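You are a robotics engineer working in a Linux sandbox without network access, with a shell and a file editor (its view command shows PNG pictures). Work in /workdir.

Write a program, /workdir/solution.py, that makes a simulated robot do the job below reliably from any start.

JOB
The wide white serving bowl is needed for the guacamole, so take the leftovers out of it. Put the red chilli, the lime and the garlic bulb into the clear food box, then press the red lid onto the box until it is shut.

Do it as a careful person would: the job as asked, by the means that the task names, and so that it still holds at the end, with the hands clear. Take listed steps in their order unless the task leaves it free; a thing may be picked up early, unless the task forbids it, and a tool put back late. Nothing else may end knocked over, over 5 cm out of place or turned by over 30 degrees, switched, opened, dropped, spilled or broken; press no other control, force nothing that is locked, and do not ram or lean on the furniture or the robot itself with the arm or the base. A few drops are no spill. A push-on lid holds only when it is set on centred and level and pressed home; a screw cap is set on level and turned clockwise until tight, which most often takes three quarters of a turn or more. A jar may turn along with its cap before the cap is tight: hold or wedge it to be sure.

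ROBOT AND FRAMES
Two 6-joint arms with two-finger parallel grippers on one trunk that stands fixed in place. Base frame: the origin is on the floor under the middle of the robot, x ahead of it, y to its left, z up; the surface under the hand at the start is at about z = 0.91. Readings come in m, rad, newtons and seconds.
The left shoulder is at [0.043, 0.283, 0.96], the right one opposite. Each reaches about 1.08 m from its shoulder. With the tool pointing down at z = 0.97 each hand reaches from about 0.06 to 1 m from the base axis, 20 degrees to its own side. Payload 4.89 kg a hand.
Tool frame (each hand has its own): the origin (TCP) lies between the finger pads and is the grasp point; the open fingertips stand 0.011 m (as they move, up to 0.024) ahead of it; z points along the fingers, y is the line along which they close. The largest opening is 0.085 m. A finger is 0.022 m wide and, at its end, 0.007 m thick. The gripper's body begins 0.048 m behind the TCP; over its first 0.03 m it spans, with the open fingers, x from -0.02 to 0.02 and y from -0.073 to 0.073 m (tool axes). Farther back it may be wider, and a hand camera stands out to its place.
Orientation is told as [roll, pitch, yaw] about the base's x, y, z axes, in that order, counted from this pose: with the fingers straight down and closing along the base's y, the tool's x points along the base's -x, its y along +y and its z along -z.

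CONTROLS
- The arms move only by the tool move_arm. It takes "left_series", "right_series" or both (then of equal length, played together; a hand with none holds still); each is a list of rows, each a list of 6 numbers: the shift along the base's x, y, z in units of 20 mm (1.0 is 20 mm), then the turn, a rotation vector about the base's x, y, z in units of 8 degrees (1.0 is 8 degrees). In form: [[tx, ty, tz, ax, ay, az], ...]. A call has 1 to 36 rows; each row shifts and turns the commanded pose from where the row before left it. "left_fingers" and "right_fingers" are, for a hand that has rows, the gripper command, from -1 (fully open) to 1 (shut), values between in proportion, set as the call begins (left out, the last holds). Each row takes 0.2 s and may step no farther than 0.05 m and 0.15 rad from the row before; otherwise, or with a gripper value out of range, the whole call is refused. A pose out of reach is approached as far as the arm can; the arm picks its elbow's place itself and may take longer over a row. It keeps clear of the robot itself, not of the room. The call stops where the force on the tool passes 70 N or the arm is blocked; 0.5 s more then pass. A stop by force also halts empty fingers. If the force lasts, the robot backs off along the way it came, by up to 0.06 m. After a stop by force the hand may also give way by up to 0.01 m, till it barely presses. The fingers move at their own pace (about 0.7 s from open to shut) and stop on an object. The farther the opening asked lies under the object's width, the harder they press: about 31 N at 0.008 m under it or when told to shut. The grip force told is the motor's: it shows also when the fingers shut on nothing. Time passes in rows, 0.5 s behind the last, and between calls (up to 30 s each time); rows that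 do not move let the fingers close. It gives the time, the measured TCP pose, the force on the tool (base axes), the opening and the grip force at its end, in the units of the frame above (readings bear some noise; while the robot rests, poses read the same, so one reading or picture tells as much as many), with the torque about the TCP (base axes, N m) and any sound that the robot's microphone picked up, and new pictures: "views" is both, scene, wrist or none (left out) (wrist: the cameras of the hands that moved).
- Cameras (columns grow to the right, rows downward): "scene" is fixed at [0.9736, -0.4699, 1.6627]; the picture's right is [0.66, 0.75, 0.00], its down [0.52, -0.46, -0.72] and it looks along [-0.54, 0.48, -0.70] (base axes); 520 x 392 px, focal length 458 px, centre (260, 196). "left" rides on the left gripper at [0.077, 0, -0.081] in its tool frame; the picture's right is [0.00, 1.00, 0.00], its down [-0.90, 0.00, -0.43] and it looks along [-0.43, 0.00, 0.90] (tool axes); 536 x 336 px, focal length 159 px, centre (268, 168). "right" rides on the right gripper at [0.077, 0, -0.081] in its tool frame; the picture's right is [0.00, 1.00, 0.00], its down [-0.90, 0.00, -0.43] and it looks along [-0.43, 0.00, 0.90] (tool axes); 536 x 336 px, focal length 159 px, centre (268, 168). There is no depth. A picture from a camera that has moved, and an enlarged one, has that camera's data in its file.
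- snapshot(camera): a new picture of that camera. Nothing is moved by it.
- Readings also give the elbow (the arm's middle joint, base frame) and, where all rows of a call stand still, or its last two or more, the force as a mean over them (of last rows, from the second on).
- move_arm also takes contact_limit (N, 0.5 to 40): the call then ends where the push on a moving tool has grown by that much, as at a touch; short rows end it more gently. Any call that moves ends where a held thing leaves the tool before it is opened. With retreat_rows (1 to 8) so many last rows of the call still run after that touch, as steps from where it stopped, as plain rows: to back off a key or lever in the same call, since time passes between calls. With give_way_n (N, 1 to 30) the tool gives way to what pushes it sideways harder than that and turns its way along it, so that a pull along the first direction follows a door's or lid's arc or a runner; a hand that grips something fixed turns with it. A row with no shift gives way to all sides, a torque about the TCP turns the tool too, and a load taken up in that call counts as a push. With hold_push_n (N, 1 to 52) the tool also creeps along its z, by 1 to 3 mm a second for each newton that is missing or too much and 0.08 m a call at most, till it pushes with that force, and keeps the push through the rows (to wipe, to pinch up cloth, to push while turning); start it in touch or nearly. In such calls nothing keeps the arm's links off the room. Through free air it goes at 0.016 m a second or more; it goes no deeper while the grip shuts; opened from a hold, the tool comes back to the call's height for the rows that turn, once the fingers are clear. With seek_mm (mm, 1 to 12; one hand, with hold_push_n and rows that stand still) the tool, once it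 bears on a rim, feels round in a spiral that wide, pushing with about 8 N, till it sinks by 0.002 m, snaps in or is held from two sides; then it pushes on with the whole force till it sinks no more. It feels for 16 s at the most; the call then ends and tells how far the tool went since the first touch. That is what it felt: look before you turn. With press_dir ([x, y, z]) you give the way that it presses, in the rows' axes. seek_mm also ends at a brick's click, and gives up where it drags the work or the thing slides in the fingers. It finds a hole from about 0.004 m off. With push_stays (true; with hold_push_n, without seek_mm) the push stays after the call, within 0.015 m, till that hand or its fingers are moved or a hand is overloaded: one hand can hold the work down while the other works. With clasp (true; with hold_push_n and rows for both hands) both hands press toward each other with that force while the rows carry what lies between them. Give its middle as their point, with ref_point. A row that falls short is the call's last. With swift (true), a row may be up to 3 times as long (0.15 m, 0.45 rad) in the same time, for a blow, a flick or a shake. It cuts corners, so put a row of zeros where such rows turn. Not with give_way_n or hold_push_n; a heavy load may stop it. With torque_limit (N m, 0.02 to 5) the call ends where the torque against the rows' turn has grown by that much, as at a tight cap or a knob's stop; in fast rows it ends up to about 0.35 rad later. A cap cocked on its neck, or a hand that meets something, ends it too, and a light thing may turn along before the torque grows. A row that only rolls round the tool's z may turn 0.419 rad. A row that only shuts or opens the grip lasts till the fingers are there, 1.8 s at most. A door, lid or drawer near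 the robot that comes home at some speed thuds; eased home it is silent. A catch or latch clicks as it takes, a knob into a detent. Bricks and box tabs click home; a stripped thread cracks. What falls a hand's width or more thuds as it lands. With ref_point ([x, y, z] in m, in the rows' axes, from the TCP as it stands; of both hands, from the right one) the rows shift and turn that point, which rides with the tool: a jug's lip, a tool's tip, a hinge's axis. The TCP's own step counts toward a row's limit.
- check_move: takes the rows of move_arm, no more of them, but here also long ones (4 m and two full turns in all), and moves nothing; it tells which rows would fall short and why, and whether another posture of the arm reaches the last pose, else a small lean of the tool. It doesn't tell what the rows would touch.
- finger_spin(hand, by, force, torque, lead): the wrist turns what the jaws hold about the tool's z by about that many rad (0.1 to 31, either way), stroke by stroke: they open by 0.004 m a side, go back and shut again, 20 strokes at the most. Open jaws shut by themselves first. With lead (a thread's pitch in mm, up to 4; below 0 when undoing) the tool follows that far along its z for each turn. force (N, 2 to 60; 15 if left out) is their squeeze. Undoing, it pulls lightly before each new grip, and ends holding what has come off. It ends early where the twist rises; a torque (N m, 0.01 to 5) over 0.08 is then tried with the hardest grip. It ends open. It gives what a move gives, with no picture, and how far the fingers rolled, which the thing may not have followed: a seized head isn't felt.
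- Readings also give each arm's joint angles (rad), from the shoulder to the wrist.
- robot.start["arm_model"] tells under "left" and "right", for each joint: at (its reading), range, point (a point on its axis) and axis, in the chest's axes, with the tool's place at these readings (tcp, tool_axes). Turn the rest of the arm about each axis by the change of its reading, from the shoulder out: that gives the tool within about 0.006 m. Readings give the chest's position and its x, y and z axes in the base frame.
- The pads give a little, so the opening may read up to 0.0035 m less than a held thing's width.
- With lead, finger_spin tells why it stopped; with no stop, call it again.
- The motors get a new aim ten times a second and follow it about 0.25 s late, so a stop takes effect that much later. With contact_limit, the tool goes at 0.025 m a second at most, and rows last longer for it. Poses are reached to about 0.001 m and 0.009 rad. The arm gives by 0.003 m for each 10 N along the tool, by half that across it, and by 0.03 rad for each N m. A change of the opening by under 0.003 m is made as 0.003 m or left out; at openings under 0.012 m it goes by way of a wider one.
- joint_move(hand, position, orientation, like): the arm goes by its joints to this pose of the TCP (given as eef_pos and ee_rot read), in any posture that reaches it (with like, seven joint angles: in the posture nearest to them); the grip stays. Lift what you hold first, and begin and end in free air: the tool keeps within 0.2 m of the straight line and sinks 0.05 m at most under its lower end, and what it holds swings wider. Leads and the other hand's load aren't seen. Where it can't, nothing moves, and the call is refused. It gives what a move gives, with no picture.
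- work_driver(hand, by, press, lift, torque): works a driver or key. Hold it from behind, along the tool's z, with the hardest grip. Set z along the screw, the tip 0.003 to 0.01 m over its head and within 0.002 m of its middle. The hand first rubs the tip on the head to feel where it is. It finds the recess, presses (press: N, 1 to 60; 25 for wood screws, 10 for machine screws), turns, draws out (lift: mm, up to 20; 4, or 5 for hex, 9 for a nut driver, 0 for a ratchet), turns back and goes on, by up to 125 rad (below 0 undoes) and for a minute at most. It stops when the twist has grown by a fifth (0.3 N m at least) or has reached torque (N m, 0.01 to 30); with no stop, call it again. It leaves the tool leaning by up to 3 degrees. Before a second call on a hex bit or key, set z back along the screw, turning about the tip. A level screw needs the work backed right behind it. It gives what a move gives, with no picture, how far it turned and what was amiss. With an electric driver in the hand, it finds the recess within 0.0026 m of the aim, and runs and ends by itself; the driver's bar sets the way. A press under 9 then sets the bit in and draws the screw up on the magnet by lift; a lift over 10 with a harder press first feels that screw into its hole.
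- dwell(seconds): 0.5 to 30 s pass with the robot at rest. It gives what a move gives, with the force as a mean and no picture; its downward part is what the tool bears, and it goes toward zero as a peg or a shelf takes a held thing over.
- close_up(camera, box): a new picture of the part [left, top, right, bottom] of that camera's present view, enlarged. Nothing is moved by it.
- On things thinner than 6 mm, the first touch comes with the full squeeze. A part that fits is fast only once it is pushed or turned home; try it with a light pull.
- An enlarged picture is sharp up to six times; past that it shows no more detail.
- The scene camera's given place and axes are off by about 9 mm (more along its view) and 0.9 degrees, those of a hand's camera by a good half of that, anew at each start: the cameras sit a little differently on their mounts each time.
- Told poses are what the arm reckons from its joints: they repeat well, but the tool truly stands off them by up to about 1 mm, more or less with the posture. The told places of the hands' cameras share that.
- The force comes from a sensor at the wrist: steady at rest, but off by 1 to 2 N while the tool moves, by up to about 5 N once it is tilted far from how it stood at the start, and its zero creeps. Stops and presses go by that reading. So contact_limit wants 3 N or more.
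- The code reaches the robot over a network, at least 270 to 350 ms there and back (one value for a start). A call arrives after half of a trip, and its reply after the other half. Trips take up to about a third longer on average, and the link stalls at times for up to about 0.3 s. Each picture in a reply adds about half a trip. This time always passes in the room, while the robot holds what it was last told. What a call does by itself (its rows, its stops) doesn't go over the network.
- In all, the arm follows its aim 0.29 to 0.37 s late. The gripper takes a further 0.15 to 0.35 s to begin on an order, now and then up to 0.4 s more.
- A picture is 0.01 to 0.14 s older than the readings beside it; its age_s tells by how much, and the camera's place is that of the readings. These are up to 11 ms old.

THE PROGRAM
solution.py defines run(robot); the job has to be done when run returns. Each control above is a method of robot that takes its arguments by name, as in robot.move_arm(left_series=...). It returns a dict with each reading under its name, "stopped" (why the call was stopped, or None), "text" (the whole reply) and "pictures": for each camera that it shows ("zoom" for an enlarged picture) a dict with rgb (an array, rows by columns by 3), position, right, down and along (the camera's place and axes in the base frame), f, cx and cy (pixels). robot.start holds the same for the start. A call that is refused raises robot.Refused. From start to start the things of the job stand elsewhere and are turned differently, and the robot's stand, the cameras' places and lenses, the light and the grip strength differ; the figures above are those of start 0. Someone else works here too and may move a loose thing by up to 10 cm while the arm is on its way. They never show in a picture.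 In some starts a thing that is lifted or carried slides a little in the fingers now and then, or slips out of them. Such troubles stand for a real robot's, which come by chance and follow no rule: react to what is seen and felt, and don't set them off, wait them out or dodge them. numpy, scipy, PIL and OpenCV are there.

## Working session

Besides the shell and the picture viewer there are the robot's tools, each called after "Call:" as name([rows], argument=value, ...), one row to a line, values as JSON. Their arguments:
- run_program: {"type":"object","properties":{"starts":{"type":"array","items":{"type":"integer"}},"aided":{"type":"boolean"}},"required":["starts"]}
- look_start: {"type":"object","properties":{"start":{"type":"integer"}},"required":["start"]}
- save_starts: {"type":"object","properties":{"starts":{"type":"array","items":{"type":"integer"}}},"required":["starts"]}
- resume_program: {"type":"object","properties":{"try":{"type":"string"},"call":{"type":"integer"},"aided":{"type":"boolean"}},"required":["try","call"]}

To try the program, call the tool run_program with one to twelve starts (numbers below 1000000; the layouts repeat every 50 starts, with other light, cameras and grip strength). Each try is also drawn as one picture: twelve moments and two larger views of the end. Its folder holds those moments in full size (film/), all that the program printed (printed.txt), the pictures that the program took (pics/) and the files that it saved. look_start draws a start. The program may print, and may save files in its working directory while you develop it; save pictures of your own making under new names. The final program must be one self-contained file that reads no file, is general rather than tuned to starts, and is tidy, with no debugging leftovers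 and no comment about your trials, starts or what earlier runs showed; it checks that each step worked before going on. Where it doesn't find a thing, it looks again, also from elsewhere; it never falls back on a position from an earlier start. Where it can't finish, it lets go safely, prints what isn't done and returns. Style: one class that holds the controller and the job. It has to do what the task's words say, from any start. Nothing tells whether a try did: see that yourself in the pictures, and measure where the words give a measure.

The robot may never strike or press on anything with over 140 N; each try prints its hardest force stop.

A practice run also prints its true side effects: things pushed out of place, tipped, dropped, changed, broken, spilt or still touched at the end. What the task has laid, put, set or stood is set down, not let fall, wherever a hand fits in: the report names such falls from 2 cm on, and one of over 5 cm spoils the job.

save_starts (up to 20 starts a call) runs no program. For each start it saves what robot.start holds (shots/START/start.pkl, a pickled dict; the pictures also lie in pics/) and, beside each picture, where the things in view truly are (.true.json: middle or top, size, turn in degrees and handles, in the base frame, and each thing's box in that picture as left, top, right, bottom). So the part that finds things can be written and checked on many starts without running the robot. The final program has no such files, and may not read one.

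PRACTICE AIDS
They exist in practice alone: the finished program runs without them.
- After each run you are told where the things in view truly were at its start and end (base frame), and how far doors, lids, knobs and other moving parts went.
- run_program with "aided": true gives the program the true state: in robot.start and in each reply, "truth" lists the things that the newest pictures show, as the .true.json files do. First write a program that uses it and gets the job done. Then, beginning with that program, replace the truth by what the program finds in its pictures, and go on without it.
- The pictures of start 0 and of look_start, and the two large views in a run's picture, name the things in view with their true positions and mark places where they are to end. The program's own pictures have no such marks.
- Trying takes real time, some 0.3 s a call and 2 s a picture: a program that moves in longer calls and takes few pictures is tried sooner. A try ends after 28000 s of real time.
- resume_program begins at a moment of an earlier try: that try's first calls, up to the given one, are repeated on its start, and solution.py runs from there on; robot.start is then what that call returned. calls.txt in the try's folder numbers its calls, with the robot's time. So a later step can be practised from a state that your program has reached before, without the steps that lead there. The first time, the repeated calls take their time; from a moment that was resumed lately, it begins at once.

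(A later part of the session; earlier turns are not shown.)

```bash
cd /workdir && sed -n 420,900p main.py
```

```text
        return np.clip(cv2.GaussianBlur(grey, (0, 0), 0.8) - level, -0.08, 0.08) * bare, bare

    @staticmethod
    def match_patches(first, second, reach, half=14):
        """Rows of (cell in the first texture, matching cell in the second), to a fraction of a cell."""
        covered, edge, pairs = cv2.blur(first[1] * second[1], (2 * half + 1,) * 2), half + reach, []
        for i, j in product(*(range(edge, size - edge, half) for size in covered.shape)):
            if covered[i, j] < 0.9:
                continue
            fit = cv2.matchTemplate(second[0][i - edge:i + edge + 1, j - edge:j + edge + 1],
                                    first[0][i - half:i + half + 1, j - half:j + half + 1], cv2.TM_CCOEFF_NORMED)
            a, b = np.unravel_index(fit.argmax(), fit.shape)
            if fit[a, b] < 0.55 or not (0 < a < 2 * reach and 0 < b < 2 * reach):
                continue
            before, after = fit[[a - 1, a], [b, b - 1]], fit[[a + 1, a], [b, b + 1]]
            bend = 2 * fit[a, b] - before - after
            if bend.min() > 0.03:
                pairs.append([(i, j), (i + a - reach, j + b - reach) + (after - before) / bend / 2])
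        return np.array(pairs).reshape(-1, 2, 2)

    def calibrate(self, hand, pictures):
        """Finds how the camera sits on its mount, so that the counter's pattern coincides in all pictures."""
        x, y, _ = np.mean([picture["position"] for picture in pictures], 0)
        spacing = 0.0015
        grid = self.grid((x - 0.25, x + 0.4, y - 0.35, y + 0.35), spacing, COUNTER)
        views = [self.view(hand, picture) for picture in pictures]
        red, yellow, bright = self.colours(np.vstack([self.sample(view.rgb, self.project(view, grid)) for view in views]), 1.5)
        beige = (bright > 3.9) & (yellow > np.percentile(yellow[bright > 3.9], 60) - 0.15) & (red < 0.4)
        self.tone[hand] = Record(red=np.median(red[beige]), yellow=np.median(yellow[beige]), bright=np.median(bright[beige]))
        for reach, scale in ((15, 0.001), (4, 0.0004), (3, 0.0003)):
            views = [self.view(hand, picture) for picture in pictures]
            textures = [self.counter_texture(view, grid) for view in views]
            links = []
            for a, b in combinations(range(len(views)), 2):
                points = grid[0, 0] + np.pad(self.match_patches(textures[a], textures[b], reach) * spacing, ((0, 0), (0, 0), (0, 1)))
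                links.append((a, self.project(views[a], points[:, 0]), b, self.project(views[b], points[:, 1])))

            def misfit(mount):
                seen = [self.view(hand, picture, mount) for picture in pictures]
                gaps = [self.on_plane(seen[a], at_a, COUNTER) - self.on_plane(seen[b], at_b, COUNTER) for a, at_a, b, at_b in links]
                return np.append(np.vstack(gaps)[:, :2], 0.02 * mount)

            for loss in ("soft_l1", "cauchy"):
                result = least_squares(misfit, self.mount[hand], loss=loss, f_scale=scale, x_scale=0.01)
                self.mount[hand] = result.x
        return len(result.fun) > 400 and np.median(abs(result.fun)) < 0.0006

    # ------------------------------------------------------------------ finding the box, the bowl and the lid

    def contrast(self, name, view):
        """An image that rises where one leaves the thing, and where that image can be trusted."""
        red, yellow, bright = self.colours(view.rgb, 0.7)
        tone = self.tone[view.camera]
        if name == "lid":
            rgb = cv2.GaussianBlur(view.rgb.astype(np.float32), (0, 0), 0.6)
            image, usable = (rgb[..., 1] - rgb[..., 0]) / (rgb.sum(-1) + 15) * 0.8, rgb.max(-1) > 0.3 * np.exp(tone.bright)
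        else:
            image, usable = yellow, (bright > tone.bright - 1.1) & (red < tone.red + 0.42) & (red > tone.red - 0.25)
        return image, cv2.erode(usable.astype(np.float32), np.ones((3, 3)))

    def search(self, name, views, area, height=None):
        """The place and turn within `area` where the thing's outline best meets the edges in the views."""
        spacing, shape = 0.003, SHAPES[name]
        points, normals = self.outline(*shape.outline)
        half = int(np.abs(points).max() * 1.15 / spacing) + 1
        height = shape.z if height is None else height
        grid = self.grid(np.array(area) + half * spacing * np.array([-1, 1, -1, 1]), spacing, height + shape.levels[-1][1] / 2)
        field, count = 0, 0
        for view in views:
            image, usable = (self.sample(layer, self.project(view, grid)) for layer in self.contrast(name, view))
            usable = cv2.erode((usable > 0.99).astype(np.float32), np.ones((3, 3)))
            slope = np.stack(np.gradient(cv2.GaussianBlur(image, (0, 0), 0.8)), -1)
            field = field + slope / np.sqrt((slope ** 2).sum(-1, keepdims=True) + 0.012 ** 2) * usable[..., None]
            count = count + usable
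        field /= np.maximum(count, max(1, len(views) / 3))[..., None]
        best = Record(score=-1)
        for yaw in np.radians([0] if name == "bowl" else np.arange(0, 180, 4)):
            axes = self.turn(yaw * UP)
            kernel = np.zeros((2 * half + 1, 2 * half + 1, 2), np.float32)
            np.add.at(kernel, tuple(np.round((points @ axes.T)[:, :2].T / spacing).astype(int) + half), (normals @ axes.T)[:, :2] / len(points))
            scores = sum(cv2.filter2D(field[..., k], -1, kernel[..., k]) for k in (0, 1))[half:-half, half:-half]
            i, j = np.unravel_index(scores.argmax(), scores.shape)
            if scores[i, j] > best.score:
                best = Record(score=scores[i, j], position=np.append(grid[i + half, j + half, :2], height), axes=axes)
        return best

    def trace_edges(self, name, view, layers, position, axes, reach):
        """Looks for the thing's edge across its expected silhouette."""
        points, normals = self.outline(*SHAPES[name].outline)
        levels = np.stack([points - inset * normals + height * UP for inset, height in SHAPES[name].levels])
        sights = self.unit(levels @ axes.T + position - view.origin)
        outward, tangent = normals @ axes.T, np.cross(UP, normals) @ axes.T
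        across = np.cross(tangent, sights[0])
        across *= np.sign((across * outward).sum(-1, keepdims=True))
        model = levels[(sights * across).sum(-1).argmax(0), np.arange(len(points))]
        world = model @ axes.T + position
        pixels = self.project(view, world)
        along = self.project(view, world + 0.001 * tangent) - pixels
        normal = self.unit(along[:, ::-1] * (1, -1))
        normal *= np.sign((normal * (self.project(view, world + 0.001 * across) - pixels)).sum(-1, keepdims=True))
        scale = np.linalg.norm(world - view.origin, axis=1) / view.f
        width = round(2 * max(1.5, 0.0007 / np.median(scale)))
        span = int(2 * max(reach / np.median(scale), 2)) + width
        steps = np.arange(-span, span + 1) / 2
        lines = pixels[:, None] + steps[:, None] * normal[:, None]
        profile = np.mean([self.sample(layers[0], lines + k * along[:, None]) for k in np.linspace(-1, 1, 5)], 0)
        usable = cv2.erode((self.sample(layers[1], lines) > 0.99).astype(np.uint8), np.ones((1, 2 * width + 1))) > 0
        usable[:, :width] = usable[:, -width:] = False
        rise = np.where(usable, cv2.filter2D(profile, -1, np.sign(np.arange(-width, width + 1.0))[None] / width), -1)
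        peak = np.clip(rise.argmax(1), 1, len(steps) - 2)
        before, top, after = (rise[np.arange(len(points)), peak + k] for k in (-1, 0, 1))
        found = (top > 0.045) & (before > -1) & (after > -1)
        offset = steps[peak] + (after - before) / np.maximum(2 * top - before - after, 1e-6) / 4
        return Record(view=view, model=model[found], pixels=(pixels + offset[:, None] * normal)[found], normal=normal[found],
                      scale=scale[found], facing=normals[found], in_sight=usable[:, span].sum())

    def fit_outline(self, name, views, start, free=(0, 1, 5), stiffness=0.02):
        """Refines a pose on the silhouette, in the `free` ones of its three shifts and three turns."""
        layers = [self.contrast(name, view) for view in views]
        free, change = list(free), np.zeros(len(free))

        def moved(values):
            full = np.zeros(6)
            full[free] = values
            return start.position + full[:3], self.turn(full[3:]) @ start.axes

        def misfit(values):
            position, axes = moved(values)
            gaps = [((edge.pixels - self.project(edge.view, edge.model @ axes.T + position)) * edge.normal).sum(-1) * edge.scale for edge in edges]
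            return np.concatenate([*gaps, values * stiffness])

        for reach in (0.008, 0.005, 0.003, 0.0015):
            edges = [self.trace_edges(name, view, layer, *moved(change), reach) for view, layer in zip(views, layers)]
            result = least_squares(misfit, change, loss="cauchy", f_scale=reach / 5, x_scale=0.01)
            change = result.x
        facing = np.vstack([edge.facing for edge in edges])[abs(result.fun[:-len(free)]) < (0.002 if name == "bowl" else 0.001), :2]
        share = len(facing) / max(1, sum(edge.in_sight for edge in edges))
        position, axes = moved(change)
        return Record(position=position, axes=axes, share=share, sure=share > 0.55 and len(facing) > 50 and np.linalg.eigvalsh(facing.T @ facing)[0] > 10)

    def rough_lid(self, view):
        """The lid's pose in any attitude, roughly, from the outline of the largest red patch."""
        red, _, bright = self.colours(view.rgb, 1.0)
        tone, best = self.tone[view.camera], Record(error=np.inf)
        mask = cv2.morphologyEx((red > tone.red + 0.5).astype(np.uint8), cv2.MORPH_OPEN, self.disc(7))
        hiding = cv2.dilate(((bright < tone.bright - 1.5) & (mask == 0)).astype(np.uint8), self.disc(9), borderType=cv2.BORDER_CONSTANT, borderValue=1)
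        for contour in sorted(cv2.findContours(mask, cv2.RETR_EXTERNAL, cv2.CHAIN_APPROX_NONE)[0], key=cv2.contourArea)[-1:]:
            pixels = contour[::len(contour) // 150 + 1, 0]
            pixels = pixels[hiding[pixels[:, 1], pixels[:, 0]] == 0] + 0.5
            if len(pixels) < 30:
                break
            flat, rays = self.on_plane(view, pixels, COUNTER + 0.04), self.rays(view, pixels)
            yaw = self.heading(np.linalg.svd(flat - flat.mean(0), full_matrices=False)[2][0])

            def placed(values):
                return Record(position=values[:3], axes=self.turn(values[5] * UP) @ self.turn(np.append(values[3:5], 0)))

            def misfit(values):
                lid = placed(values)
                normal = lid.axes[:, 2]
                return self.outward("lid", view.origin + rays * (((lid.position - view.origin) @ normal + 0.009) / (rays @ normal))[:, None], lid)

            for tilt in ((0, 0), (0.7, 0), (-0.7, 0), (0, 0.4), (0, -0.4)):
                result = least_squares(misfit, [*flat.mean(0), *tilt, yaw], loss="soft_l1", f_scale=0.002, x_scale=[0.01] * 3 + [0.2] * 3, max_nfev=40)
                if result.cost < best.error and COUNTER - 0.015 < result.x[2] < BOWL_RIM + 0.02:
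                    best = placed(result.x)
                    best.error = result.cost
        return best if np.isfinite(best.error) else None

    def fits(self, name, view, area):
        """Yields poses that the thing may have in the view. The lid need not lie flat on the counter."""
        old = self.things.get(name)
        if old is not None and abs(old.position[2] - SHAPES[name].z) < 1e-6:
            yield self.fit_outline(name, [view], old)
        yield self.fit_outline(name, [view], self.search(name, [view], area))
        for start in (old, self.rough_lid(view)) if name == "lid" else ():
            if start is not None:
                found = self.fit_outline(name, [view], start, range(6))
                if found.position[2] < COUNTER + 0.004:
                    flat = Record(position=np.append(found.position[:2], COUNTER), axes=self.turn(self.heading(found.axes[:, 0]) * UP))
                    found = self.fit_outline(name, [view], flat)
                yield found

    def detect(self, name, view, area=WORK_AREA):
        """Updates a thing's pose if the view shows it within the area."""
        best = Record(share=0)
        for found in self.fits(name, view, area):
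            if found.sure and found.share > best.share:
                best = found
            if best.share > 0.85:
                break
        if best.share:
            self.update(name, best)
        return best.share > 0

    def measure(self, name, view):
        """Updates a thing's pose if the view shows it near where it was."""
        x, y, _ = self.things[name].position
        return self.detect(name, view, (x - 0.05, x + 0.05, y - 0.05, y + 0.05))

    def update(self, name, found):
        """Notes a new pose, with the same end ahead as before; what lies in a vessel goes with it."""
        old = self.things.get(name)
        if old is not None:
            if old.axes[:, 0] @ found.axes[:, 0] < 0:
                found.axes = found.axes @ self.turn(np.pi * UP)
            for key, food in self.foods.items():
                if self.vessel_at(food.centre) == name:
                    self.foods[key] = self.carried(self.within(food, old.position, old.axes), found.position, found.axes)
        self.things[name] = found

    def survey(self, hands, first=None):
        """Yields views of the whole counter from one place after another."""
        places = [(0.55, 0.0), (0.55, 0.27), (0.55, -0.27), (0.75, 0.2), (0.75, -0.2), (0.42, 0.15), (0.42, -0.15), (0.6, 0.48), (0.6, -0.48)]
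        for x, y in places if first is None else [first[:2], *places]:
            hand = "left" if y >= 0 else "right"
            if hand not in hands:
                hand = hands[0]
                if SIDE[hand] * y < -0.3:
                    continue
            self.look_down(hand, np.array([x, y]), COUNTER + 0.32, yaw=0)
            yield self.view(hand, self.snapshot(hand))

    def locate(self, name, hand, hands=tuple(SIDE)):
        """Measures a thing from above, looking round for it if it is not where it was; gives the view."""
        others = self.survey(hands)
        while True:
            for _ in range(2 if name in self.things else 0):
                self.look_down(hand, self.things[name].position, max(self.things[name].position[2] + 0.18, BOWL_RIM + 0.13))
                view = self.close_up(hand, self.things[name].position, SHAPES[name].outline[0] + 0.02)
                if self.measure(name, view):
                    return view
                if not self.detect(name, self.view(hand, self.snapshot(hand))):
                    break
            if not any(self.detect(name, view) for view in others):
                raise RuntimeError(f"the {name} was not found")

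    # ------------------------------------------------------------------ finding the foods

    def facing_view(self, view, point, radius):
        """The view redrawn as if aimed straight at a point, at a fixed scale there."""
        along = self.unit(point - view.origin)
        right = self.unit(np.cross(view.axes[:, 1], along))
        half = int(radius / FOOD_PIXEL)
        aimed = Record(camera=view.camera, origin=view.origin, axes=np.column_stack([right, np.cross(along, right), along]),
                       f=np.linalg.norm(point - view.origin) / FOOD_PIXEL, centre=np.array([half, half], float))
        pixels = np.stack(np.meshgrid(*[np.arange(2 * half) + 0.5] * 2), -1)
        aimed.rgb = self.sample(view.rgb, self.project(view, view.origin + self.rays(aimed, pixels)))
        return aimed

    def food_blobs(self, name, view, in_bowl):
        """Outlines of the patches that have the food's colour, and a mask of what may hide a part of them."""
        tone = self.tone[view.camera]
        red, yellow, bright = (layer - level for layer, level in zip(self.colours(view.rgb, 1.0), (tone.red, tone.yellow, tone.bright)))
        masks = {"chilli": red > 0.5, "lime": (red < -0.1) & (0.5 * yellow - 0.75 * red > 0.08)}
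        hiding = bright < -1.5
        for other, mask in masks.items():
            hiding = (hiding & ~mask) if other == name else (hiding | mask)
        if name not in masks:
            pink = red - 0.3 * yellow
            hiding |= (red < -0.2) | (bright < -1.2) | (pink > 0.13)
            outlines = self.round_patches((red if in_bowl else np.clip(pink, -0.03, 0.06)) + 0.02 * bright, hiding)
            insides = [cv2.fillPoly(np.zeros(pink.shape, np.uint8), [outline], 1) > 0 for outline in outlines]
            return [outline for outline, inside in zip(outlines, insides)
                    if inside.sum() * FOOD_PIXEL ** 2 > 0.0011 and np.median(pink[inside]) > 0.018 and np.median(yellow[inside]) < -0.15], hiding
        mask = binary_fill_holes(masks[name]).astype(np.uint8)
        mask = cv2.morphologyEx(mask, cv2.MORPH_OPEN, self.disc(3 if name == "chilli" else 21))
        contours = cv2.findContours(mask, cv2.RETR_EXTERNAL, cv2.CHAIN_APPROX_NONE)[0]
        return [contour[:, 0] for contour in contours if 0.0004 < cv2.contourArea(contour) * FOOD_PIXEL ** 2 < 0.0045], hiding

    @staticmethod
    def disc(size):
        return cv2.getStructuringElement(cv2.MORPH_ELLIPSE, (size, size))

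    def round_patches(self, layer, hiding):
        """Outlines of the patches of the garlic's size in which a layer is higher than round about."""
        usable = cv2.erode((~hiding).astype(np.float32), self.disc(5))
        layer = cv2.GaussianBlur(layer * usable, (0, 0), 2) / (cv2.GaussianBlur(usable, (0, 0), 2) + 1e-4)
        radius = RADIUS["garlic bulb"] / FOOD_PIXEL
        span = np.arange(-int(1.45 * radius), int(1.45 * radius) + 1)
        distance = np.hypot(*np.meshgrid(span, span)) / radius
        means = []
        for zone, least in ((distance < 0.85, 0.5), ((distance > 1.12) & (distance < 1.45), 0.25)):
            share, total = (cv2.filter2D(image, -1, zone / zone.sum(), borderType=cv2.BORDER_CONSTANT) for image in (usable, layer * usable))
            means.append(np.where(share > least, total / (share + 1e-6), np.nan))
        score = np.nan_to_num(means[0] - means[1])
        rows, columns = np.indices(score.shape)
        outlines = []
        while score.max() > 0.012 and len(outlines) < 3:
            i, j = np.unravel_index(score.argmax(), score.shape)
            distance = np.hypot(rows - i, columns - j) / radius
            mask = (layer > (means[0][i, j] + means[1][i, j]) / 2) & (usable > 0) & (distance < 1.4)
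            contours = cv2.findContours(cv2.morphologyEx(mask.astype(np.uint8), cv2.MORPH_OPEN, self.disc(25)), cv2.RETR_EXTERNAL, cv2.CHAIN_APPROX_NONE)[0]
            outlines += [contour[:, 0] for contour in sorted(contours, key=cv2.contourArea)[-1:]]
            score[distance < 1.2] = 0
        return outlines

    def fit_food(self, name, origin, rays, free, start, held):
        """Fits the food's balls to rays along its outline, of which the `free` ones graze it and the others may hit it.

        The food is taken to rest on what is under it or, if it is held, to be near `start`.
        """
        shown = FOODS[name][:, 0] <= CHILLI_RED_END
        side = self.unit(np.cross(UP, start.axis))

        def placed(values):
            return Record(centre=values[:3], axis=self.unit(start.axis + values[3] * side + values[4] * UP), bow=start.bow + values[5] * side)

        def gaps(food):
            centres, radii = self.balls(name, food)
            if name == "chilli":
                radii = radii * (1 - CHILLI_FLATNESS * min(1, (np.cross(food.bow, rays[0]) ** 2).sum()))
            distances = (np.linalg.norm(np.cross(centres[shown] - origin, rays[:, None]), axis=-1) - radii[shown]).min(1)
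            return np.where(free, distances, np.maximum(distances, 0))

        def misfit(values):
            food = placed(values)
            if held:
                prior = [*(0.6 * (food.centre - start.centre)), *(0.01 * (food.axis - start.axis))]
            else:
                prior = [food.centre[2] - self.resting_height(name, food.centre), 0.025 * food.axis[2], 1e-4 * values[3]]
            prior += [0.0003 * values[5], 0.02 * max(0, np.linalg.norm(food.bow) - 1.1)]
            distances = gaps(food)
            return np.append(np.sign(distances) * 0.0015 * np.sqrt(np.log1p((distances / 0.0015) ** 2)), 1.2 * np.array(prior))

        food = placed(least_squares(misfit, np.append(start.centre, [0, 0, 0]), x_scale=[0.01, 0.01, 0.01, 0.3, 0.3, 1], max_nfev=40).x)
        food.error = np.minimum(abs(gaps(food)), 0.005).sum() / free.sum()
        return food

    def spot(self, name, view, point, radius, held=None):
        """The food's pose if the view shows it within `radius` of a point, else None."""
        view = self.facing_view(view, point, radius + HALF_LENGTH[name] + 0.02)
        in_bowl = self.vessel_at(point) == "bowl"
        outlines, hiding = self.food_blobs(name, view, in_bowl)
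        hiding = cv2.dilate(hiding.astype(np.uint8), self.disc(11)) > 0
        found = []
        for outline in outlines:
            pixels = outline[np.linspace(0, len(outline) - 1, 90).astype(int)]
            free = ~hiding[pixels[:, 1], pixels[:, 0]]
            if free.mean() < max(0.3, 70 / len(outline)):
                continue
            flat = self.on_plane(view, pixels + 0.5, point[2])
            flat = self.on_plane(view, pixels + 0.5, self.resting_height(name, flat.mean(0)))
            axis = np.linalg.svd(flat - flat.mean(0), full_matrices=False)[2][0]
            bows = (-0.6, 0.6) if name == "chilli" else (0,)
            starts = [Record(centre=flat.mean(0) + 0.008 * way, axis=way, bow=bow * np.cross(UP, way)) for way in (axis, -axis) for bow in bows]
            for start in starts if held is None else [held]:
                found.append(self.fit_food(name, view.origin, self.rays(view, pixels + 0.5), free, start, held is not None))
        found = [food for food in found if food.error < (0.003 if name == "garlic bulb" else 0.0024) and np.linalg.norm((food.centre - point)[:2]) < radius]
        if held is None:
            found = [food for food in found if (self.vessel_at(food.centre) == "bowl") == in_bowl
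                     and -0.008 < food.centre[2] - self.resting_height(name, food.centre) < 0.05]
        return min(found, key=lambda food: food.error, default=None)

    def note_foods(self, vessel, hand):
        """Notes the foods that the camera sees in a vessel."""
        middle = np.append(self.things[vessel].position[:2], COUNTER + 0.025)
        view = self.close_up(hand, middle, 0.095)
        seen = {name: self.spot(name, view, middle, 0.085) for name in FOODS if self.held is None or name != self.held.name}
        seen = {name: food for name, food in seen.items() if food is not None and self.vessel_at(food.centre) == vessel}
        self.foods.update(seen)
        return seen

    def inspect(self, vessel, hand):
        self.locate(vessel, hand)
        return self.note_foods(vessel, hand)

    def find_food(self, name, first, set_down=False):
        """Looks for a food in the vessels, beginning with `first`, then on the counter, then all over again from other sides.

        A food that has just been set down in the box and is in neither vessel's picture lies hidden where it was put.
        """
        last = self.foods.pop(name, None)
        for turn in (0, 1.3):
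            for vessel in sorted(INSIDES, key=lambda vessel: vessel != first):
                self.inspect(vessel, "left")
                if name not in self.foods and turn:
                    middle = self.middle_yaw("left", self.things[vessel].position)
                    yaw = self.yaw_and_tilt("left", *self.aim["left"])[0]
                    self.look_down("left", self.things[vessel].position, BOWL_RIM + 0.13, yaw - np.copysign(turn, yaw - middle))
                    self.note_foods(vessel, "left")
                if name in self.foods:
                    return
            if not set_down and self.search_counter(name, last and last.centre):
                return
        if not set_down:
            raise RuntimeError(f"the {name} was not found")
        self.foods[name] = last

    def search_counter(self, name, lost_at):
        """Looks over the open counter, first where the food was last, and confirms each find from close above."""
        for view in self.survey(tuple(SIDE), lost_at):
            under = np.append(view.origin[:2], COUNTER + 0.02)
            for offset in product((-0.13, 0, 0.13), (-0.13, 0, 0.13), (0,)):
                food = None if self.vessel_at(under + offset) == "bowl" else self.spot(name, view, under + offset, 0.13)
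                if food is not None:
                    hand = self.handiest(food.centre, view.camera)
                    self.look_down(hand, food.centre, BOWL_RIM + 0.13)
                    food = self.spot(name, self.close_up(hand, food.centre, 0.09), food.centre, 0.04)
                if food is not None:
                    self.foods[name] = food
                    return True
        return False

    # ------------------------------------------------------------------ handling the foods

    @staticmethod
    def tilts(*degrees):
        """Level rotation vectors of these sizes in many directions, and no tilt at all."""
        return [np.zeros(3)] + [np.radians(size) * np.array([np.cos(way), np.sin(way), 0])
                                for size in degrees for way in np.arange(0, 2 * np.pi, np.pi / (4 if size < 20 else 6))]

    @staticmethod
    def extent(name, food, way):
        """How far a food's body reaches from its middle line in a direction."""
        return (FOODS[name][:, 2] + (name != "chilli") * FOODS[name][:, 0] * (food.axis @ way)).max()

    @staticmethod
    def point_on(name, food, along):
        return food.centre + along * food.axis + np.interp(along, *FOODS[name].T[:2]) * food.bow

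    def room_at(self, name, position, axes, width, opening):
        """The least clearance of the hand as it comes down round a food and closes on it, or the reverse."""
        points = np.vstack([self.hand_points(width), *(self.hand_points(opening) - back * UP for back in (0, 0.012, 0.024))])
        return self.clearance(points @ axes.T + position + 0.003 * UP, self.vessel_at(position), name).min()

    def can_approach(self, hand, position, axes):
        return all(self.reaches(hand, position - back * axes[:, 2], axes) for back in (0, APPROACH))

    def plan_grasp(self, name, hand):
        """The grasp within reach that keeps the hand clearest of the vessel and the other foods."""
        food = self.foods[name]
        thin, ahead = name == "chilli", self.heading(food.axis)
        if thin:
            turns, tilts = (0, np.pi), np.radians([*product((0, -7, 7, -15, 15), (0, -10, 10, -20, 20, -30, 30), (0,))])
            holds = [*product((0.004, 0.012, 0.019, 0.026), (0.0065,), (0.01, 0.016))]
        else:
            turns, tilts = np.arange(0, 2 * np.pi, np.pi / 12), self.tilts(8, 16, 28)
            holds = [*product((0,), (0.009,), (0.013, 0.024))]
        best = Record(score=-np.inf)
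        for turn, tilt in product(turns, tilts):
            axes = self.attitude(ahead + turn, self.turn(ahead * UP) @ tilt)
            width = 2 * self.extent(name, food, axes[:, 1])
            awkward = 0.004 * np.linalg.norm(tilt) + 0.25 * width + 0.012 * thin * np.linalg.norm(tilt)
            awkward += 0.0003 * abs(self.yaw_and_tilt(hand, food.centre, axes)[0] - self.middle_yaw(hand, food.centre))
            for along, depth, spare in holds:
                position = self.point_on(name, food, along) - (self.tip_ahead(width) - depth) * axes[:, 2]
                score, opening = 0.1 * spare - 0.08 * abs(along - 0.024) - awkward, min(width + spare, MAX_OPENING)
                if score + GRASP_ROOM > best.score and self.can_approach(hand, position, axes):
                    room = self.room_at(name, position, axes, width, opening)
                    if score + min(room, GRASP_ROOM) > best.score:
                        best = Record(score=score + min(room, GRASP_ROOM), position=position, axes=axes, opening=opening, width=width, room=room)
        if not np.isfinite(best.score):
            raise RuntimeError(f"the {name} is out of reach")
        return best

    def squeeze(self, name, hand, width):
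        """Closes the fingers in steps until they press hard enough; tells whether something of this width is between them."""
        steps, enough = SQUEEZES[name]
        for step in steps:
            self.set_fingers(hand, width + step)
            if self.grip_force(hand) < enough:
                self.move(hand, self.aim[hand])
            if self.grip_force(hand) >= enough:
                break
        return self.grip_force(hand) > 2

    def pick(self, name, hand, grasp):
        """Takes a food up, after a last look that it has not moved; tells whether it is in the hand."""
        food, axes, back = self.foods[name], grasp.axes, APPROACH * grasp.axes[:, 2]
        self.travel(hand, grasp.position - back, axes, opening=grasp.opening)
        seen = self.spot(name, self.close_up(hand, food.centre, 0.08), food.centre, 0.012)
        if seen is None:
            return False
        trim = (seen.centre - food.centre) * (0.5, 0.5, 0)
        food.centre, position = food.centre + trim, grasp.position + trim
        if self.move(hand, (position - back, axes), (position - back / 8, axes), step=0.005, touch=4):
            self.move(hand, (position, axes), step=0.0015, touch=3)
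        if (position - self.pose(hand)[0]) @ axes[:, 2] < 0.005:
            if self.squeeze(name, hand, grasp.width):
                self.held = Record(name=name, hand=hand, pose=self.within(food, *self.pose(hand)), taken_at=self.aim[hand])
```

```bash
cd /workdir && sed -n 900,1400p main.py
```

```text
                self.held = Record(name=name, hand=hand, pose=self.within(food, *self.pose(hand)), taken_at=self.aim[hand])
                self.shift(hand, -back, step=0.012)
                if self.still_holding():
                    return True
            self.set_fingers(hand, grasp.opening)
        self.move(hand, (position - back, axes), step=0.012)
        return False

    def set_aside(self, wanted, hand):
        """Moves a food that crowds another round the bowl's axis, so that it comes to rest as it did before."""
        point = self.point_on(wanted, self.foods[wanted], 0.024 * (wanted == "chilli"))
        grasps = {name: self.plan_grasp(name, hand) for name, food in self.foods.items() if name != wanted and self.vessel_at(food.centre) == "bowl"}
        name = max(grasps, key=lambda name: min(grasps[name].room, GRASP_ROOM) - 0.25 * (np.linalg.norm(self.foods[name].centre - point) - RADIUS[name]))
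        centre, grasp = self.foods[name].centre, grasps[name]
        middle, best = self.things["bowl"].position, Record(score=-np.inf)
        for angle in np.radians(np.arange(50, 311, 10)):
            spin = self.turn(angle * UP)
            position, place = (middle + spin @ (spot - middle) for spot in (grasp.position, centre))
            room = min(self.room_at(name, position, spin @ grasp.axes, grasp.width, grasp.width + RELEASE_GAP), self.food_clearance(place, name) - RADIUS[name])
            score = np.linalg.norm(place - point) + 6 * min(room, 0.002)
            if score > best.score and self.can_approach(hand, position, spin @ grasp.axes):
                best = Record(score=score, spin=spin)
        if not np.isfinite(best.score) or not self.pick(name, hand, grasp):
            return
        position, axes = self.held.taken_at
        position, axes = middle + best.spin @ (position - middle), best.spin @ axes
        self.move(hand, (position - APPROACH * axes[:, 2], axes))
        if self.still_holding():
            self.move(hand, (position - 0.002 * UP, axes), step=0.005, touch=3)
            self.release()
            self.move(hand, (position - APPROACH * axes[:, 2], axes), step=0.012)

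    def release(self):
        if self.still_holding():
            self.set_fingers(self.held.hand, self.opening(self.held.hand) + RELEASE_GAP)
        self.held = None

    def let_go(self):
        """Puts whatever is held back where it was taken."""
        if self.still_holding():
            hand, (position, axes) = self.held.hand, self.held.taken_at
            self.travel(hand, *self.reachable(hand, position - APPROACH * axes[:, 2], axes))
            self.move(hand, (position - 0.003 * UP, axes), step=0.005, touch=3)
            self.release()
            self.shift(hand, -0.04 * axes[:, 2], step=0.012)

    def still_holding(self):
        """Checks the grip, and notes where the hand is in case the load has left it."""
        held = self.held
        if held is None:
            return False
        if held.name in FOODS:
            self.foods[held.name] = self.carried(held.pose, *self.pose(held.hand))
        else:
            self.things["lid"] = self.lid_in_hand(*self.pose(held.hand))
        if self.grip_force(held.hand) < 0.5 or self.opening(held.hand) < 0.006:
            self.held = None
        return self.held is not None

    def relief(self, ignore, margin):
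        """A function that tells how low a rigid set of points can come over places in the box, keeping a margin sideways."""
        x, y, _ = self.things["box"].position
        grid = self.grid((x - 0.16, x + 0.16, y - 0.16, y + 0.16), 0.001, 0)
        heights = np.where(self.outward("bowl", grid) < 0.008, BOWL_RIM, np.interp(self.outward("box", grid) + margin, *INSIDES["box"].T))
        for name, food in self.foods.items():
            for centre, radius in zip(*self.balls(name, food)) if name != ignore else ():
                inside = (radius + margin / 2) ** 2 - ((grid - centre)[..., :2] ** 2).sum(-1)
                heights = np.where(inside > 0, np.maximum(heights, centre[2] + np.sqrt(abs(inside))), heights)

        def lowest(points, places):
            cells = np.round((places[:, None, :2] + points[:, :2] - grid[0, 0, :2]) / 0.001).astype(int).clip(0, min(heights.shape) - 1)
            return (heights[cells[..., 0], cells[..., 1]] - points[:, 2]).max(1)

        return lowest

    def underside(self, name, food):
        """Points on the lower half of a food, from its middle."""
        centres, radii = self.balls(name, food)
        dips, ways = ((0.1, 0.8), 4) if name == "chilli" else ((0, 0.3, 0.6, 0.9, 1.2), 14)
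        rays = [(np.cos(dip) * np.cos(way), np.cos(dip) * np.sin(way), -np.sin(dip))
                for dip in dips for way in self.heading(food.axis) + np.arange(ways) * 2 * np.pi / ways] + [(0, 0, -1)]
        return (centres[::2, None] + radii[::2, None, None] * np.array(rays)).reshape(-1, 3) - food.centre

    def plan_release(self):
        """Where and how to set the held food down: lowest in the box, flat on its floor, and leaving room for what follows."""
        held, box = self.held, self.things["box"]
        name, thin = held.name, held.name == "chilli"
        opening = self.opening(held.hand) + RELEASE_GAP
        hand_points = self.hand_points(opening) - held.pose.centre
        lowest, snug = self.relief(name, 0.003), self.relief(name, 0.001)
        local = self.grid((-0.004, 0.005, -0.016, 0.017) if thin else (-0.044, 0.045, -0.012, 0.013), 0.002, 0).reshape(-1, 3)
        places = box.position + local @ box.axes.T
        wish = -0.7 * abs(local[:, 1]) if thin else 0.1 * abs(local[:, 0])
        if name == "lime" and "chilli" in self.foods:
            wish = 0.15 * (places - box.position) @ self.foods["chilli"].axis
        turns = [-self.heading(TOOL_DOWN @ held.pose.axis)] if thin else np.pi / 2 + np.radians([0, -15, 15, -30, 30])
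        best = Record(cost=np.inf)
        for turn, flip, tilt in product(turns, (0, np.pi), self.tilts(8, 16, 24, 34)):
            axes = self.attitude(self.heading(box.axes[:, 0]) + turn + flip, box.axes @ tilt)
            food_points = self.underside(name, self.carried(held.pose, 0, axes))
            heights = np.maximum(lowest(hand_points @ axes.T, places) + 0.002, snug(food_points, places))
            fall = heights + food_points[:, 2].min() - BOX_FLOOR
            perch = snug(food_points, places) + food_points[:, 2].min() - BOX_FLOOR
            costs = fall + 2 * np.maximum(fall - 0.012, 0) + 1.5 * perch - wish + 0.008 * np.linalg.norm(tilt)
            costs += 0.1 * thin * np.linalg.norm(np.cross(axes @ held.pose.axis, box.axes[:, 0]))
            costs += 0.0005 * abs(self.yaw_and_tilt(held.hand, box.position, axes)[0] - self.yaw_and_tilt(held.hand, *self.aim[held.hand])[0])
            k = costs.argmin()
            position = np.append(places[k, :2], heights[k]) - axes @ held.pose.centre
            over = position + (BOX_RIM + 0.015 - BOX_FLOOR - fall[k]) * UP
            if costs[k] < best.cost and self.reaches(held.hand, position, axes) and self.reaches(held.hand, over, axes):
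                best = Record(cost=costs[k], position=position, over=over, axes=axes, opening=opening, fall=fall[k], perch=perch[k], local=local[k])
        if not np.isfinite(best.cost):
            raise RuntimeError("the box is out of reach")
        return best

    def check_grip(self):
        """Measures how the held food lies between the fingers."""
        held = self.held
        position, axes = self.pose(held.hand)
        expected = self.carried(held.pose, position, axes)
        seen = self.spot(held.name, self.close_up(held.hand, expected.centre, HALF_LENGTH[held.name] + 0.02), expected.centre, 0.03, expected)
        if seen is not None:
            held.pose = self.within(seen, position, axes)

    def place(self):
        """Sets the held food down in the box; tells whether it stayed in the hand until then."""
        hand = self.held.hand
        for tries_left in reversed(range(4)):
            release = self.plan_release()
            self.look_down(hand, self.things["box"].position, BOX_RIM + 0.19, self.yaw_and_tilt(hand, release.position, release.axes)[0])
            if self.still_holding():
                self.inspect("box", hand)
            if not self.still_holding():
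                return False
            self.check_grip()
            release, box = self.plan_release(), self.things["box"]
            self.travel(hand, release.over, release.axes)
            if not self.still_holding():
                return False
            in_place = self.measure("box", self.close_up(hand, box.position, 0.1)) and np.linalg.norm(self.things["box"].position - box.position) < 0.004
            if not in_place and (self.things["box"] is not box or self.detect("box", self.view(hand, self.snapshot(hand)))):
                continue
            self.move(hand, (release.position, release.axes), step=0.004, touch=3)
            held_on = self.still_holding()
            if held_on and self.pose(hand)[0][2] - release.position[2] + release.fall < (0.022 if tries_left else 0.04):
                self.release()
            self.move(hand, (release.over, release.axes), step=0.01)
            if self.held is None:
                return held_on
        raise RuntimeError(f"there was no way to set the {self.held.name} down in the box")

    def plan_tuck(self, name, hand, way):
        """The push that brings a food against the box's wall in this direction, with the fingertips as low as there is room for."""
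        food, box, thin = self.foods[name], self.things["box"], name == "chilli"
        slack, opening = TUCKED[name] - way @ (food.centre - box.position), 0.03 * thin
        lead = self.extent(name, food, way) + (FINGER_HALF_WIDTH if thin else 0.013)
        starts = food.centre - (lead + np.arange(0.002, 0.022, 0.001))[:, None] * way
        ends = food.centre + (np.linspace(-0.002, slack, 6) - lead)[:, None] * way
        lowest, rest = self.relief(None, 0.002), self.relief(name, 0.002)
        best = Record(cost=np.inf)
        for flip, tilt in product((-np.pi / 2, np.pi / 2), self.tilts(6, 12, 24)):
            axes = self.attitude(self.heading(box.axes[:, 0]) + flip, box.axes @ tilt)
            tip = self.tip_ahead(opening) * axes[:, 2]
            points = self.hand_points(opening) @ axes.T - tip
            heights = np.maximum(lowest(points, starts), rest(points, ends).max()) + 0.002
            heights = np.maximum(heights, BOX_FLOOR + RADIUS[name] - 0.009)
            k = (heights - 0.2 * np.minimum(np.arange(len(starts)) * 0.001, 0.005)).argmin()
            start, end = (np.append(place[:2], heights[k]) - tip for place in (starts[k], ends[-1]))
            over = start + (BOX_RIM + 0.02 - heights[k]) * UP
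            cost = heights[k] + 3 * max(0, heights[k] - food.centre[2]) + 0.01 * np.linalg.norm(tilt) + 0.2 * slack - 0.007 * food.bow @ way
            cost += 0.0003 * abs(self.yaw_and_tilt(hand, start, axes)[0] - self.yaw_and_tilt(hand, *self.aim[hand])[0])
            if cost < best.cost and all(self.reaches(hand, position, axes) for position in (over, start, end)):
                best = Record(cost=cost, way=way, over=over, start=start, end=end, axes=axes, opening=opening)
        return best

    def tuck(self, name, tolerance):
        """Pushes the chilli to a side of the box, its back to the wall if it can, or the lime to an end; tells whether it pushed."""
        food, box, thin = self.foods[name], self.things["box"], name == "chilli"
        across, offset = box.axes[:, int(thin)], food.centre - box.position
        if TUCKED[name] - abs(across @ offset) + 0.03 * thin * abs(across @ food.axis) < tolerance:
            return False
        hand = self.handiest(food.centre + 0.07 * UP, "left")
        push = min((self.plan_tuck(name, hand, way) for way in (across, -across) if way @ offset >= -0.012 * thin), key=lambda push: push.cost)
        if not np.isfinite(push.cost):
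            return False
        self.travel(hand, push.over, push.axes, opening=push.opening)
        self.move(hand, (push.start, push.axes), step=0.004, touch=3)
        if self.pose(hand)[0][2] < push.start[2] + 0.004:
            self.move(hand, (np.append(push.end[:2], self.aim[hand][0][2]), push.axes), step=0.002, touch=4)
            self.shift(hand, -0.003 * push.way)
        self.shift(hand, (push.over[2] - self.aim[hand][0][2]) * UP, step=0.015)
        return True

    def carrier(self, name):
        """The left hand, unless the right one is much nearer to the farther of the food and the box."""
        far = {hand: max(np.linalg.norm((point - self.base[hand])[:2]) for point in (self.foods[name].centre, self.things["box"].position)) for hand in SIDE}
        return "right" if far["left"] > max(0.9, far["right"] + 0.03) else "left"

    def pack(self, name):
        """Brings one food into the box and moves it aside there if others are to follow."""
        self.find_food(name, "bowl")
        for attempt in range(10):
            if self.vessel_at(self.foods[name].centre) == "box":
                break
            hand, picked = self.carrier(name), False
            grasp = self.plan_grasp(name, hand)
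            crowded = sum(self.vessel_at(self.foods[other].centre) == "bowl" for other in self.foods) > 1 and self.vessel_at(grasp.position) == "bowl"
            if crowded and grasp.room < 0.001 and attempt % 3 < 2:
                self.set_aside(name, hand)
            else:
                picked = self.pick(name, hand, grasp)
            self.find_food(name, "box" if picked else "bowl", picked and self.place())
        if self.vessel_at(self.foods[name].centre) != "box":
            raise RuntimeError(f"the {name} could not be moved")
        self.undone.remove(name)
        for tolerance in (0.004, 0.011, 0.011) if name in TUCKED else ():
            box = self.things["box"]
            if not self.tuck(name, tolerance):
                break
            self.find_food(name, "box", True)
            if np.linalg.norm(self.things["box"].position - box.position) > 0.004:
                break

    # ------------------------------------------------------------------ handling the lid

    @staticmethod
    def tool_for(grip, lid):
        """The tool's pose when it has a grip, given in the lid's frame, on the lid in this pose."""
        return lid.position + lid.axes @ grip.position, lid.axes @ grip.axes

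    def seat(self, end):
        """The pose of the lid on the box's rim, turned by `end` against the box."""
        box = self.things["box"]
        return Record(position=np.append(box.position[:2], BOX_RIM), axes=box.axes @ self.turn(end * UP))

    def off_seat(self):
        """How far the lid's corners lie from their places on the box, sideways and in height."""
        lid, corners = self.things["lid"], np.array([*product((-0.07, 0.07), (-0.035, 0.035), (0,))])
        seat = self.seat(np.pi * (lid.axes[:, 0] @ self.things["box"].axes[:, 0] < 0))
        gaps = lid.position - seat.position + corners @ (lid.axes - seat.axes).T
        return np.linalg.norm(gaps[:, :2], axis=1).max(), gaps[:, 2].max()

    def plan_pinch(self, view, avoid):
        """The hand and the grip on a long side of the lid's rim that let it be taken up and laid on the box most upright."""
        lid, best = self.things["lid"], Record(cost=np.inf)
        beside = self.grid((-0.03, 0.03, 0.06, 0.09), 0.0015, 0) @ lid.axes.T
        for hand, side, flip, lean, end in product(SIDE, (-1, 1), (0, np.pi), np.radians([0, -8, 8, -16, 16, -24, 24]), (0, np.pi)):
            axes = self.attitude(flip, (0, lean, 0))
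            tip = np.array([0, side * LID_GRIP, LID_PANEL + FINGER_HALF_WIDTH * abs(np.sin(lean))])
            grip = Record(position=tip - self.tip_ahead(LID_OPENING) * axes[:, 2], axes=axes)
            poses = [self.tool_for(grip, lid), self.tool_for(grip, self.seat(end))]
            if not all(self.reaches(hand, position + lift * UP, axes) for position, axes in poses for lift in (0, 0.025)):
                continue
            yaws = [self.yaw_and_tilt(hand, *pose)[0] for pose in poses]
            cost = 4 * abs(lean) + 0.2 * abs(yaws[1] - yaws[0]) + 0.6 * (side == avoid)
            cost += 0.3 * (1 - self.counter_texture(view, lid.position + side * beside)[1].mean())
            cost += 40 * max(0, 0.006 - self.clearance(self.hand_points(LID_OPENING) @ poses[0][1].T + poses[0][0], None).min())
            for yaw, (position, _) in zip(yaws, poses):
                cost += np.linalg.norm(position - self.base[hand]) + 0.04 * abs(yaw - self.middle_yaw(hand, position))
            if cost < best.cost:
                best = Record(cost=cost, hand=hand, side=side, grip=grip, end=end)
        if not np.isfinite(best.cost):
            raise RuntimeError("no hand reaches both the lid and the box")
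        return best

    def reachable(self, hand, position, axes):
        """The pose itself or, if the arm is too short for it, the same place with the tool leaning."""
        if self.reaches(hand, position, axes):
            return position, axes
        return self.leaning_pose(hand, position, self.yaw_and_tilt(hand, position, axes)[0])

    def take_lid(self, pinch):
        """Pinches the lid's rim, with the inner finger on its panel; tells whether the rim is between the fingers."""
        hand, lid = pinch.hand, self.things["lid"]
        position, axes = self.tool_for(pinch.grip, lid)
        self.make_room(hand, self.things["box"].position)
        self.travel(hand, *self.reachable(hand, position + 0.07 * lid.axes[:, 2], axes), opening=LID_OPENING)
        if not self.measure("lid", self.view(hand, self.snapshot(hand))) or np.linalg.norm(self.things["lid"].position - lid.position) > 0.015:
            return False
        lid = self.things["lid"]
        (position, axes), normal = self.tool_for(pinch.grip, lid), lid.axes[:, 2]
        depth = 0.004 if lid.position[2] == COUNTER else 0.002
        self.move(hand, (position + 0.045 * normal, axes))
        if self.move(hand, (position + 0.008 * normal, axes), step=0.005, touch=4):
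            self.move(hand, (position - depth * normal, axes), step=0.0012, touch=3)
            self.set_fingers(hand, 0)
            if abs(self.opening(hand) - LID_RIM_WIDTH) < 0.003:
                self.held = Record(name="lid", hand=hand, grip=pinch.grip, taken_at=self.aim[hand])
                return True
            self.set_fingers(hand, LID_OPENING)
        self.shift(hand, 0.04 * normal, step=0.012)
        return False

    def lid_in_hand(self, position, axes):
        """The pose of the held lid when the tool has this pose."""
        turned = axes @ self.held.grip.axes.T
        return Record(position=position - turned @ self.held.grip.position, axes=turned)

    def carry_lid(self, lid):
        """Brings the held lid level to a pose over the box, as low as the box and the bowl allow."""
        hand, start = self.held.hand, self.lid_in_hand(*self.aim[self.held.hand])
        rim, level = self.outline(*SHAPES["lid"].outline, 0.01)[0], self.turn(self.heading(start.axes[:, 0]) * UP)
        stations = [(start.position, start.axes), (start.position, level), (start.position + 0.6 * (lid.position - start.position), lid.axes), (lid.position, lid.axes)]
        for height in (BOX_RIM + 0.015, BOWL_RIM + 0.015):
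            goals = [self.reachable(hand, *self.tool_for(self.held.grip, Record(position=np.append(place[:2], max(height, place[2])), axes=axes)))
                     for place, axes in stations]
            passed = [self.lid_in_hand(*pose) for pose in self.path(hand, goals, 0.02)[4:]]
            if min(self.outward("bowl", pose.position + rim @ pose.axes.T).min() for pose in passed) > 0.008:
                break
        self.move(hand, *goals, step=0.03)

    def check_pinch(self, view):
        """Measures how the lid lies between the fingers; tells whether it is seen there."""
        position, axes = self.pose(self.held.hand)
        found = self.fit_outline("lid", [view], self.lid_in_hand(position, axes), range(6))
        if found.sure:
            self.held.grip = Record(position=(position - found.position) @ found.axes, axes=found.axes.T @ axes)
        return found.sure

    def lay_lid(self, end):
        """Lays the held lid on the box, aligned by a picture that shows both."""
        held, hand = self.held, self.held.hand
        for spread in (1, 1, 1.7, 1.7):
            box, beside = self.things["box"], self.seat(end)
            position, axes = self.tool_for(held.grip, beside)
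            beside.position += spread * (0.45 * (beside.position - position) - 0.018 * axes[:, 0]) * (1, 1, 0)
            self.carry_lid(beside)
            if not self.still_holding():
                return
            view = self.view(hand, self.snapshot(hand))
            if self.measure("box", view):
                if self.check_pinch(view) and np.linalg.norm(self.things["box"].position - box.position) < 0.012:
                    break
            elif not self.detect("box", view):
                self.locate("box", hand, (hand,))
        else:
            return self.let_go()
        position, axes = self.tool_for(held.grip, self.seat(end))
        self.move(hand, (np.append(position[:2], self.aim[hand][0][2] - 0.005), axes), (position + 0.001 * UP, axes), step=0.012)
        self.trim(hand, 0.0015)
        self.release()
        self.shift(hand, 0.025 * UP, step=0.012)

    def nudge_lid(self, hand):
        """Pushes a lid that hangs askew on the box from its low side, so that its high side drops over the rim as well."""
        lid, box = self.things["lid"], self.things["box"]
        slope, offset = lid.axes[:, 2] @ box.axes, (lid.position - box.position) @ box.axes
        k = 0 if abs(slope[0]) > 0.02 and abs(slope[1]) < 0.1 else 1
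        way = -box.axes[:, k] * np.copysign(1, slope[k] if abs(slope[k]) > 0.02 else offset[k])
        half = SHAPES["lid"].outline[k]
        edge = lid.position - half * way + (0.003 - half * abs(slope[k])) * UP
        hand, best = self.handiest(edge - 0.02 * way + 0.06 * UP, hand), Record(cost=np.inf)
        for flip, tilt in product((0, np.pi), self.tilts(8, 16, 26)):
            axes = self.attitude(self.heading(way) + flip, box.axes @ tilt)
            opening = 0.06 if k and abs(axes[2, 1]) < 0.01 else 0.01
            points = self.hand_points(opening) @ axes.T
            tips = points[points[:, 2] < points[:, 2].min() + 0.016]
            touching = edge - np.cross(UP, way) * (tips @ np.cross(UP, way)).mean() - way * (tips @ way).max() - UP * tips[:, 2].min()
            start = touching - 0.006 * way
            cost = 20 * np.linalg.norm(tilt) + abs(self.yaw_and_tilt(hand, start, axes)[0] - self.yaw_and_tilt(hand, *self.aim[hand])[0])
            clear = np.maximum(self.outward("bowl", start + points), (start + points)[:, 2] - BOWL_RIM).min() > 0.005
            if cost < best.cost and clear and self.reaches(hand, start + 0.04 * UP, axes):
                best = Record(cost=cost, start=start, touching=touching, axes=axes, opening=opening)
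        if np.isfinite(best.cost):
            self.travel(hand, best.start + 0.04 * UP, best.axes, opening=best.opening)
            if self.move(hand, (best.start, best.axes), step=0.004, touch=3):
                push = max(0.002, (box.position - lid.position) @ way) + 0.0015
                self.move(hand, (best.touching + push * way, best.axes), step=0.0015, touch=8)
                self.shift(hand, -0.004 * way)
            self.shift(hand, 0.04 * UP, step=0.015)

    def press_lid(self, hand):
        """Presses on the middle of the lid with shut fingers; tells whether it snapped home."""
        middle = np.append(self.things["lid"].position[:2], LID_SHUT + LID_PANEL)
        yaw = self.yaw_and_tilt(hand, *self.aim[hand])[0]
        axes = self.leaning_pose(hand, middle + 0.03 * UP, yaw, self.tip_ahead(0) * UP)[1]
        position = middle - self.tip_ahead(0) * axes[:, 2] + FINGER_HALF_WIDTH * abs(axes[2, 0]) * UP
        self.travel(hand, position + 0.03 * UP, axes, opening=0)
        self.heard = ""
        self.move(hand, (position - 0.025 * UP, axes), step=0.002, touch=LID_FORCE)
        home = self.pose(hand)[0][2] < position[2] + 0.003 and "snap" in self.heard
        self.move(hand, (position + 0.03 * UP, axes), step=0.008)
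        return home

    def close_box(self):
        """Lays the lid on the box, eases it over the rim and presses it; takes it up again if it slips away or will not snap."""
        hand, avoid, nudges, presses = "right", 0, 0, 0
        for _ in range(40):
            if "lid" in self.things:
                hand = self.handiest(self.things["lid"].position + 0.05 * UP, hand)
            view = self.locate("lid", hand)
            sideways, height = self.off_seat()
            on_box = sideways < 0.012 and -0.016 < height < 0.014
            if on_box and height > -0.005 and nudges < 4:
                nudges += 1
                self.nudge_lid(hand)
            elif on_box and presses < (2 if height < -0.005 else 1):
                presses += 1
                if self.press_lid(hand):
                    self.undone.remove("lid")
                    return
            else:
                pinch = self.plan_pinch(view, avoid)
                hand, avoid = pinch.hand, pinch.side
                if self.take_lid(pinch):
                    self.lay_lid(pinch.end)
                    avoid = nudges = presses = 0
        raise RuntimeError("the lid would not shut")

    # ------------------------------------------------------------------ the job

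    def look_around(self):
        """Calibrates the hand cameras on the counter's pattern and gets a first fix on the box, the bowl and the lid."""
        pictures = {hand: [self.robot.start["pictures"][hand]] for hand in SIDE}
        for stations in LOOKOUTS:
            for x, y, height, yaw in stations:
                self.play({hand: self.path(hand, [(np.array([x, side * y, COUNTER + height]), self.attitude(side * yaw))], 0.045) for hand, side in SIDE.items()})
                for hand in SIDE:
                    pictures[hand].append(self.snapshot(hand))
            if all([self.calibrate(hand, pictures[hand]) for hand in SIDE]):
                break
        views = [self.view(hand, picture) for hand in SIDE for picture in pictures[hand]]
        for name in SHAPES:
            found = self.search(name, views, WORK_AREA)
            if found.score > 0.55:
                self.things[name] = self.fit_outline(name, views, found)
        for name in INSIDES:
            if name not in self.things:
                self.locate(name, "left")

    def run(self):
        try:
            self.look_around()
            for name in FOODS:
                self.pack(name)
            self.close_box()
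        except (RuntimeError, self.robot.Refused) as trouble:
            print(f"Stopped, because {trouble}. Not done: {', '.join(self.undone)}.")
            self.let_go()
        for hand in SIDE:
            self.park(hand)


def run(robot):
    LeftoverPacker(robot).run()
```

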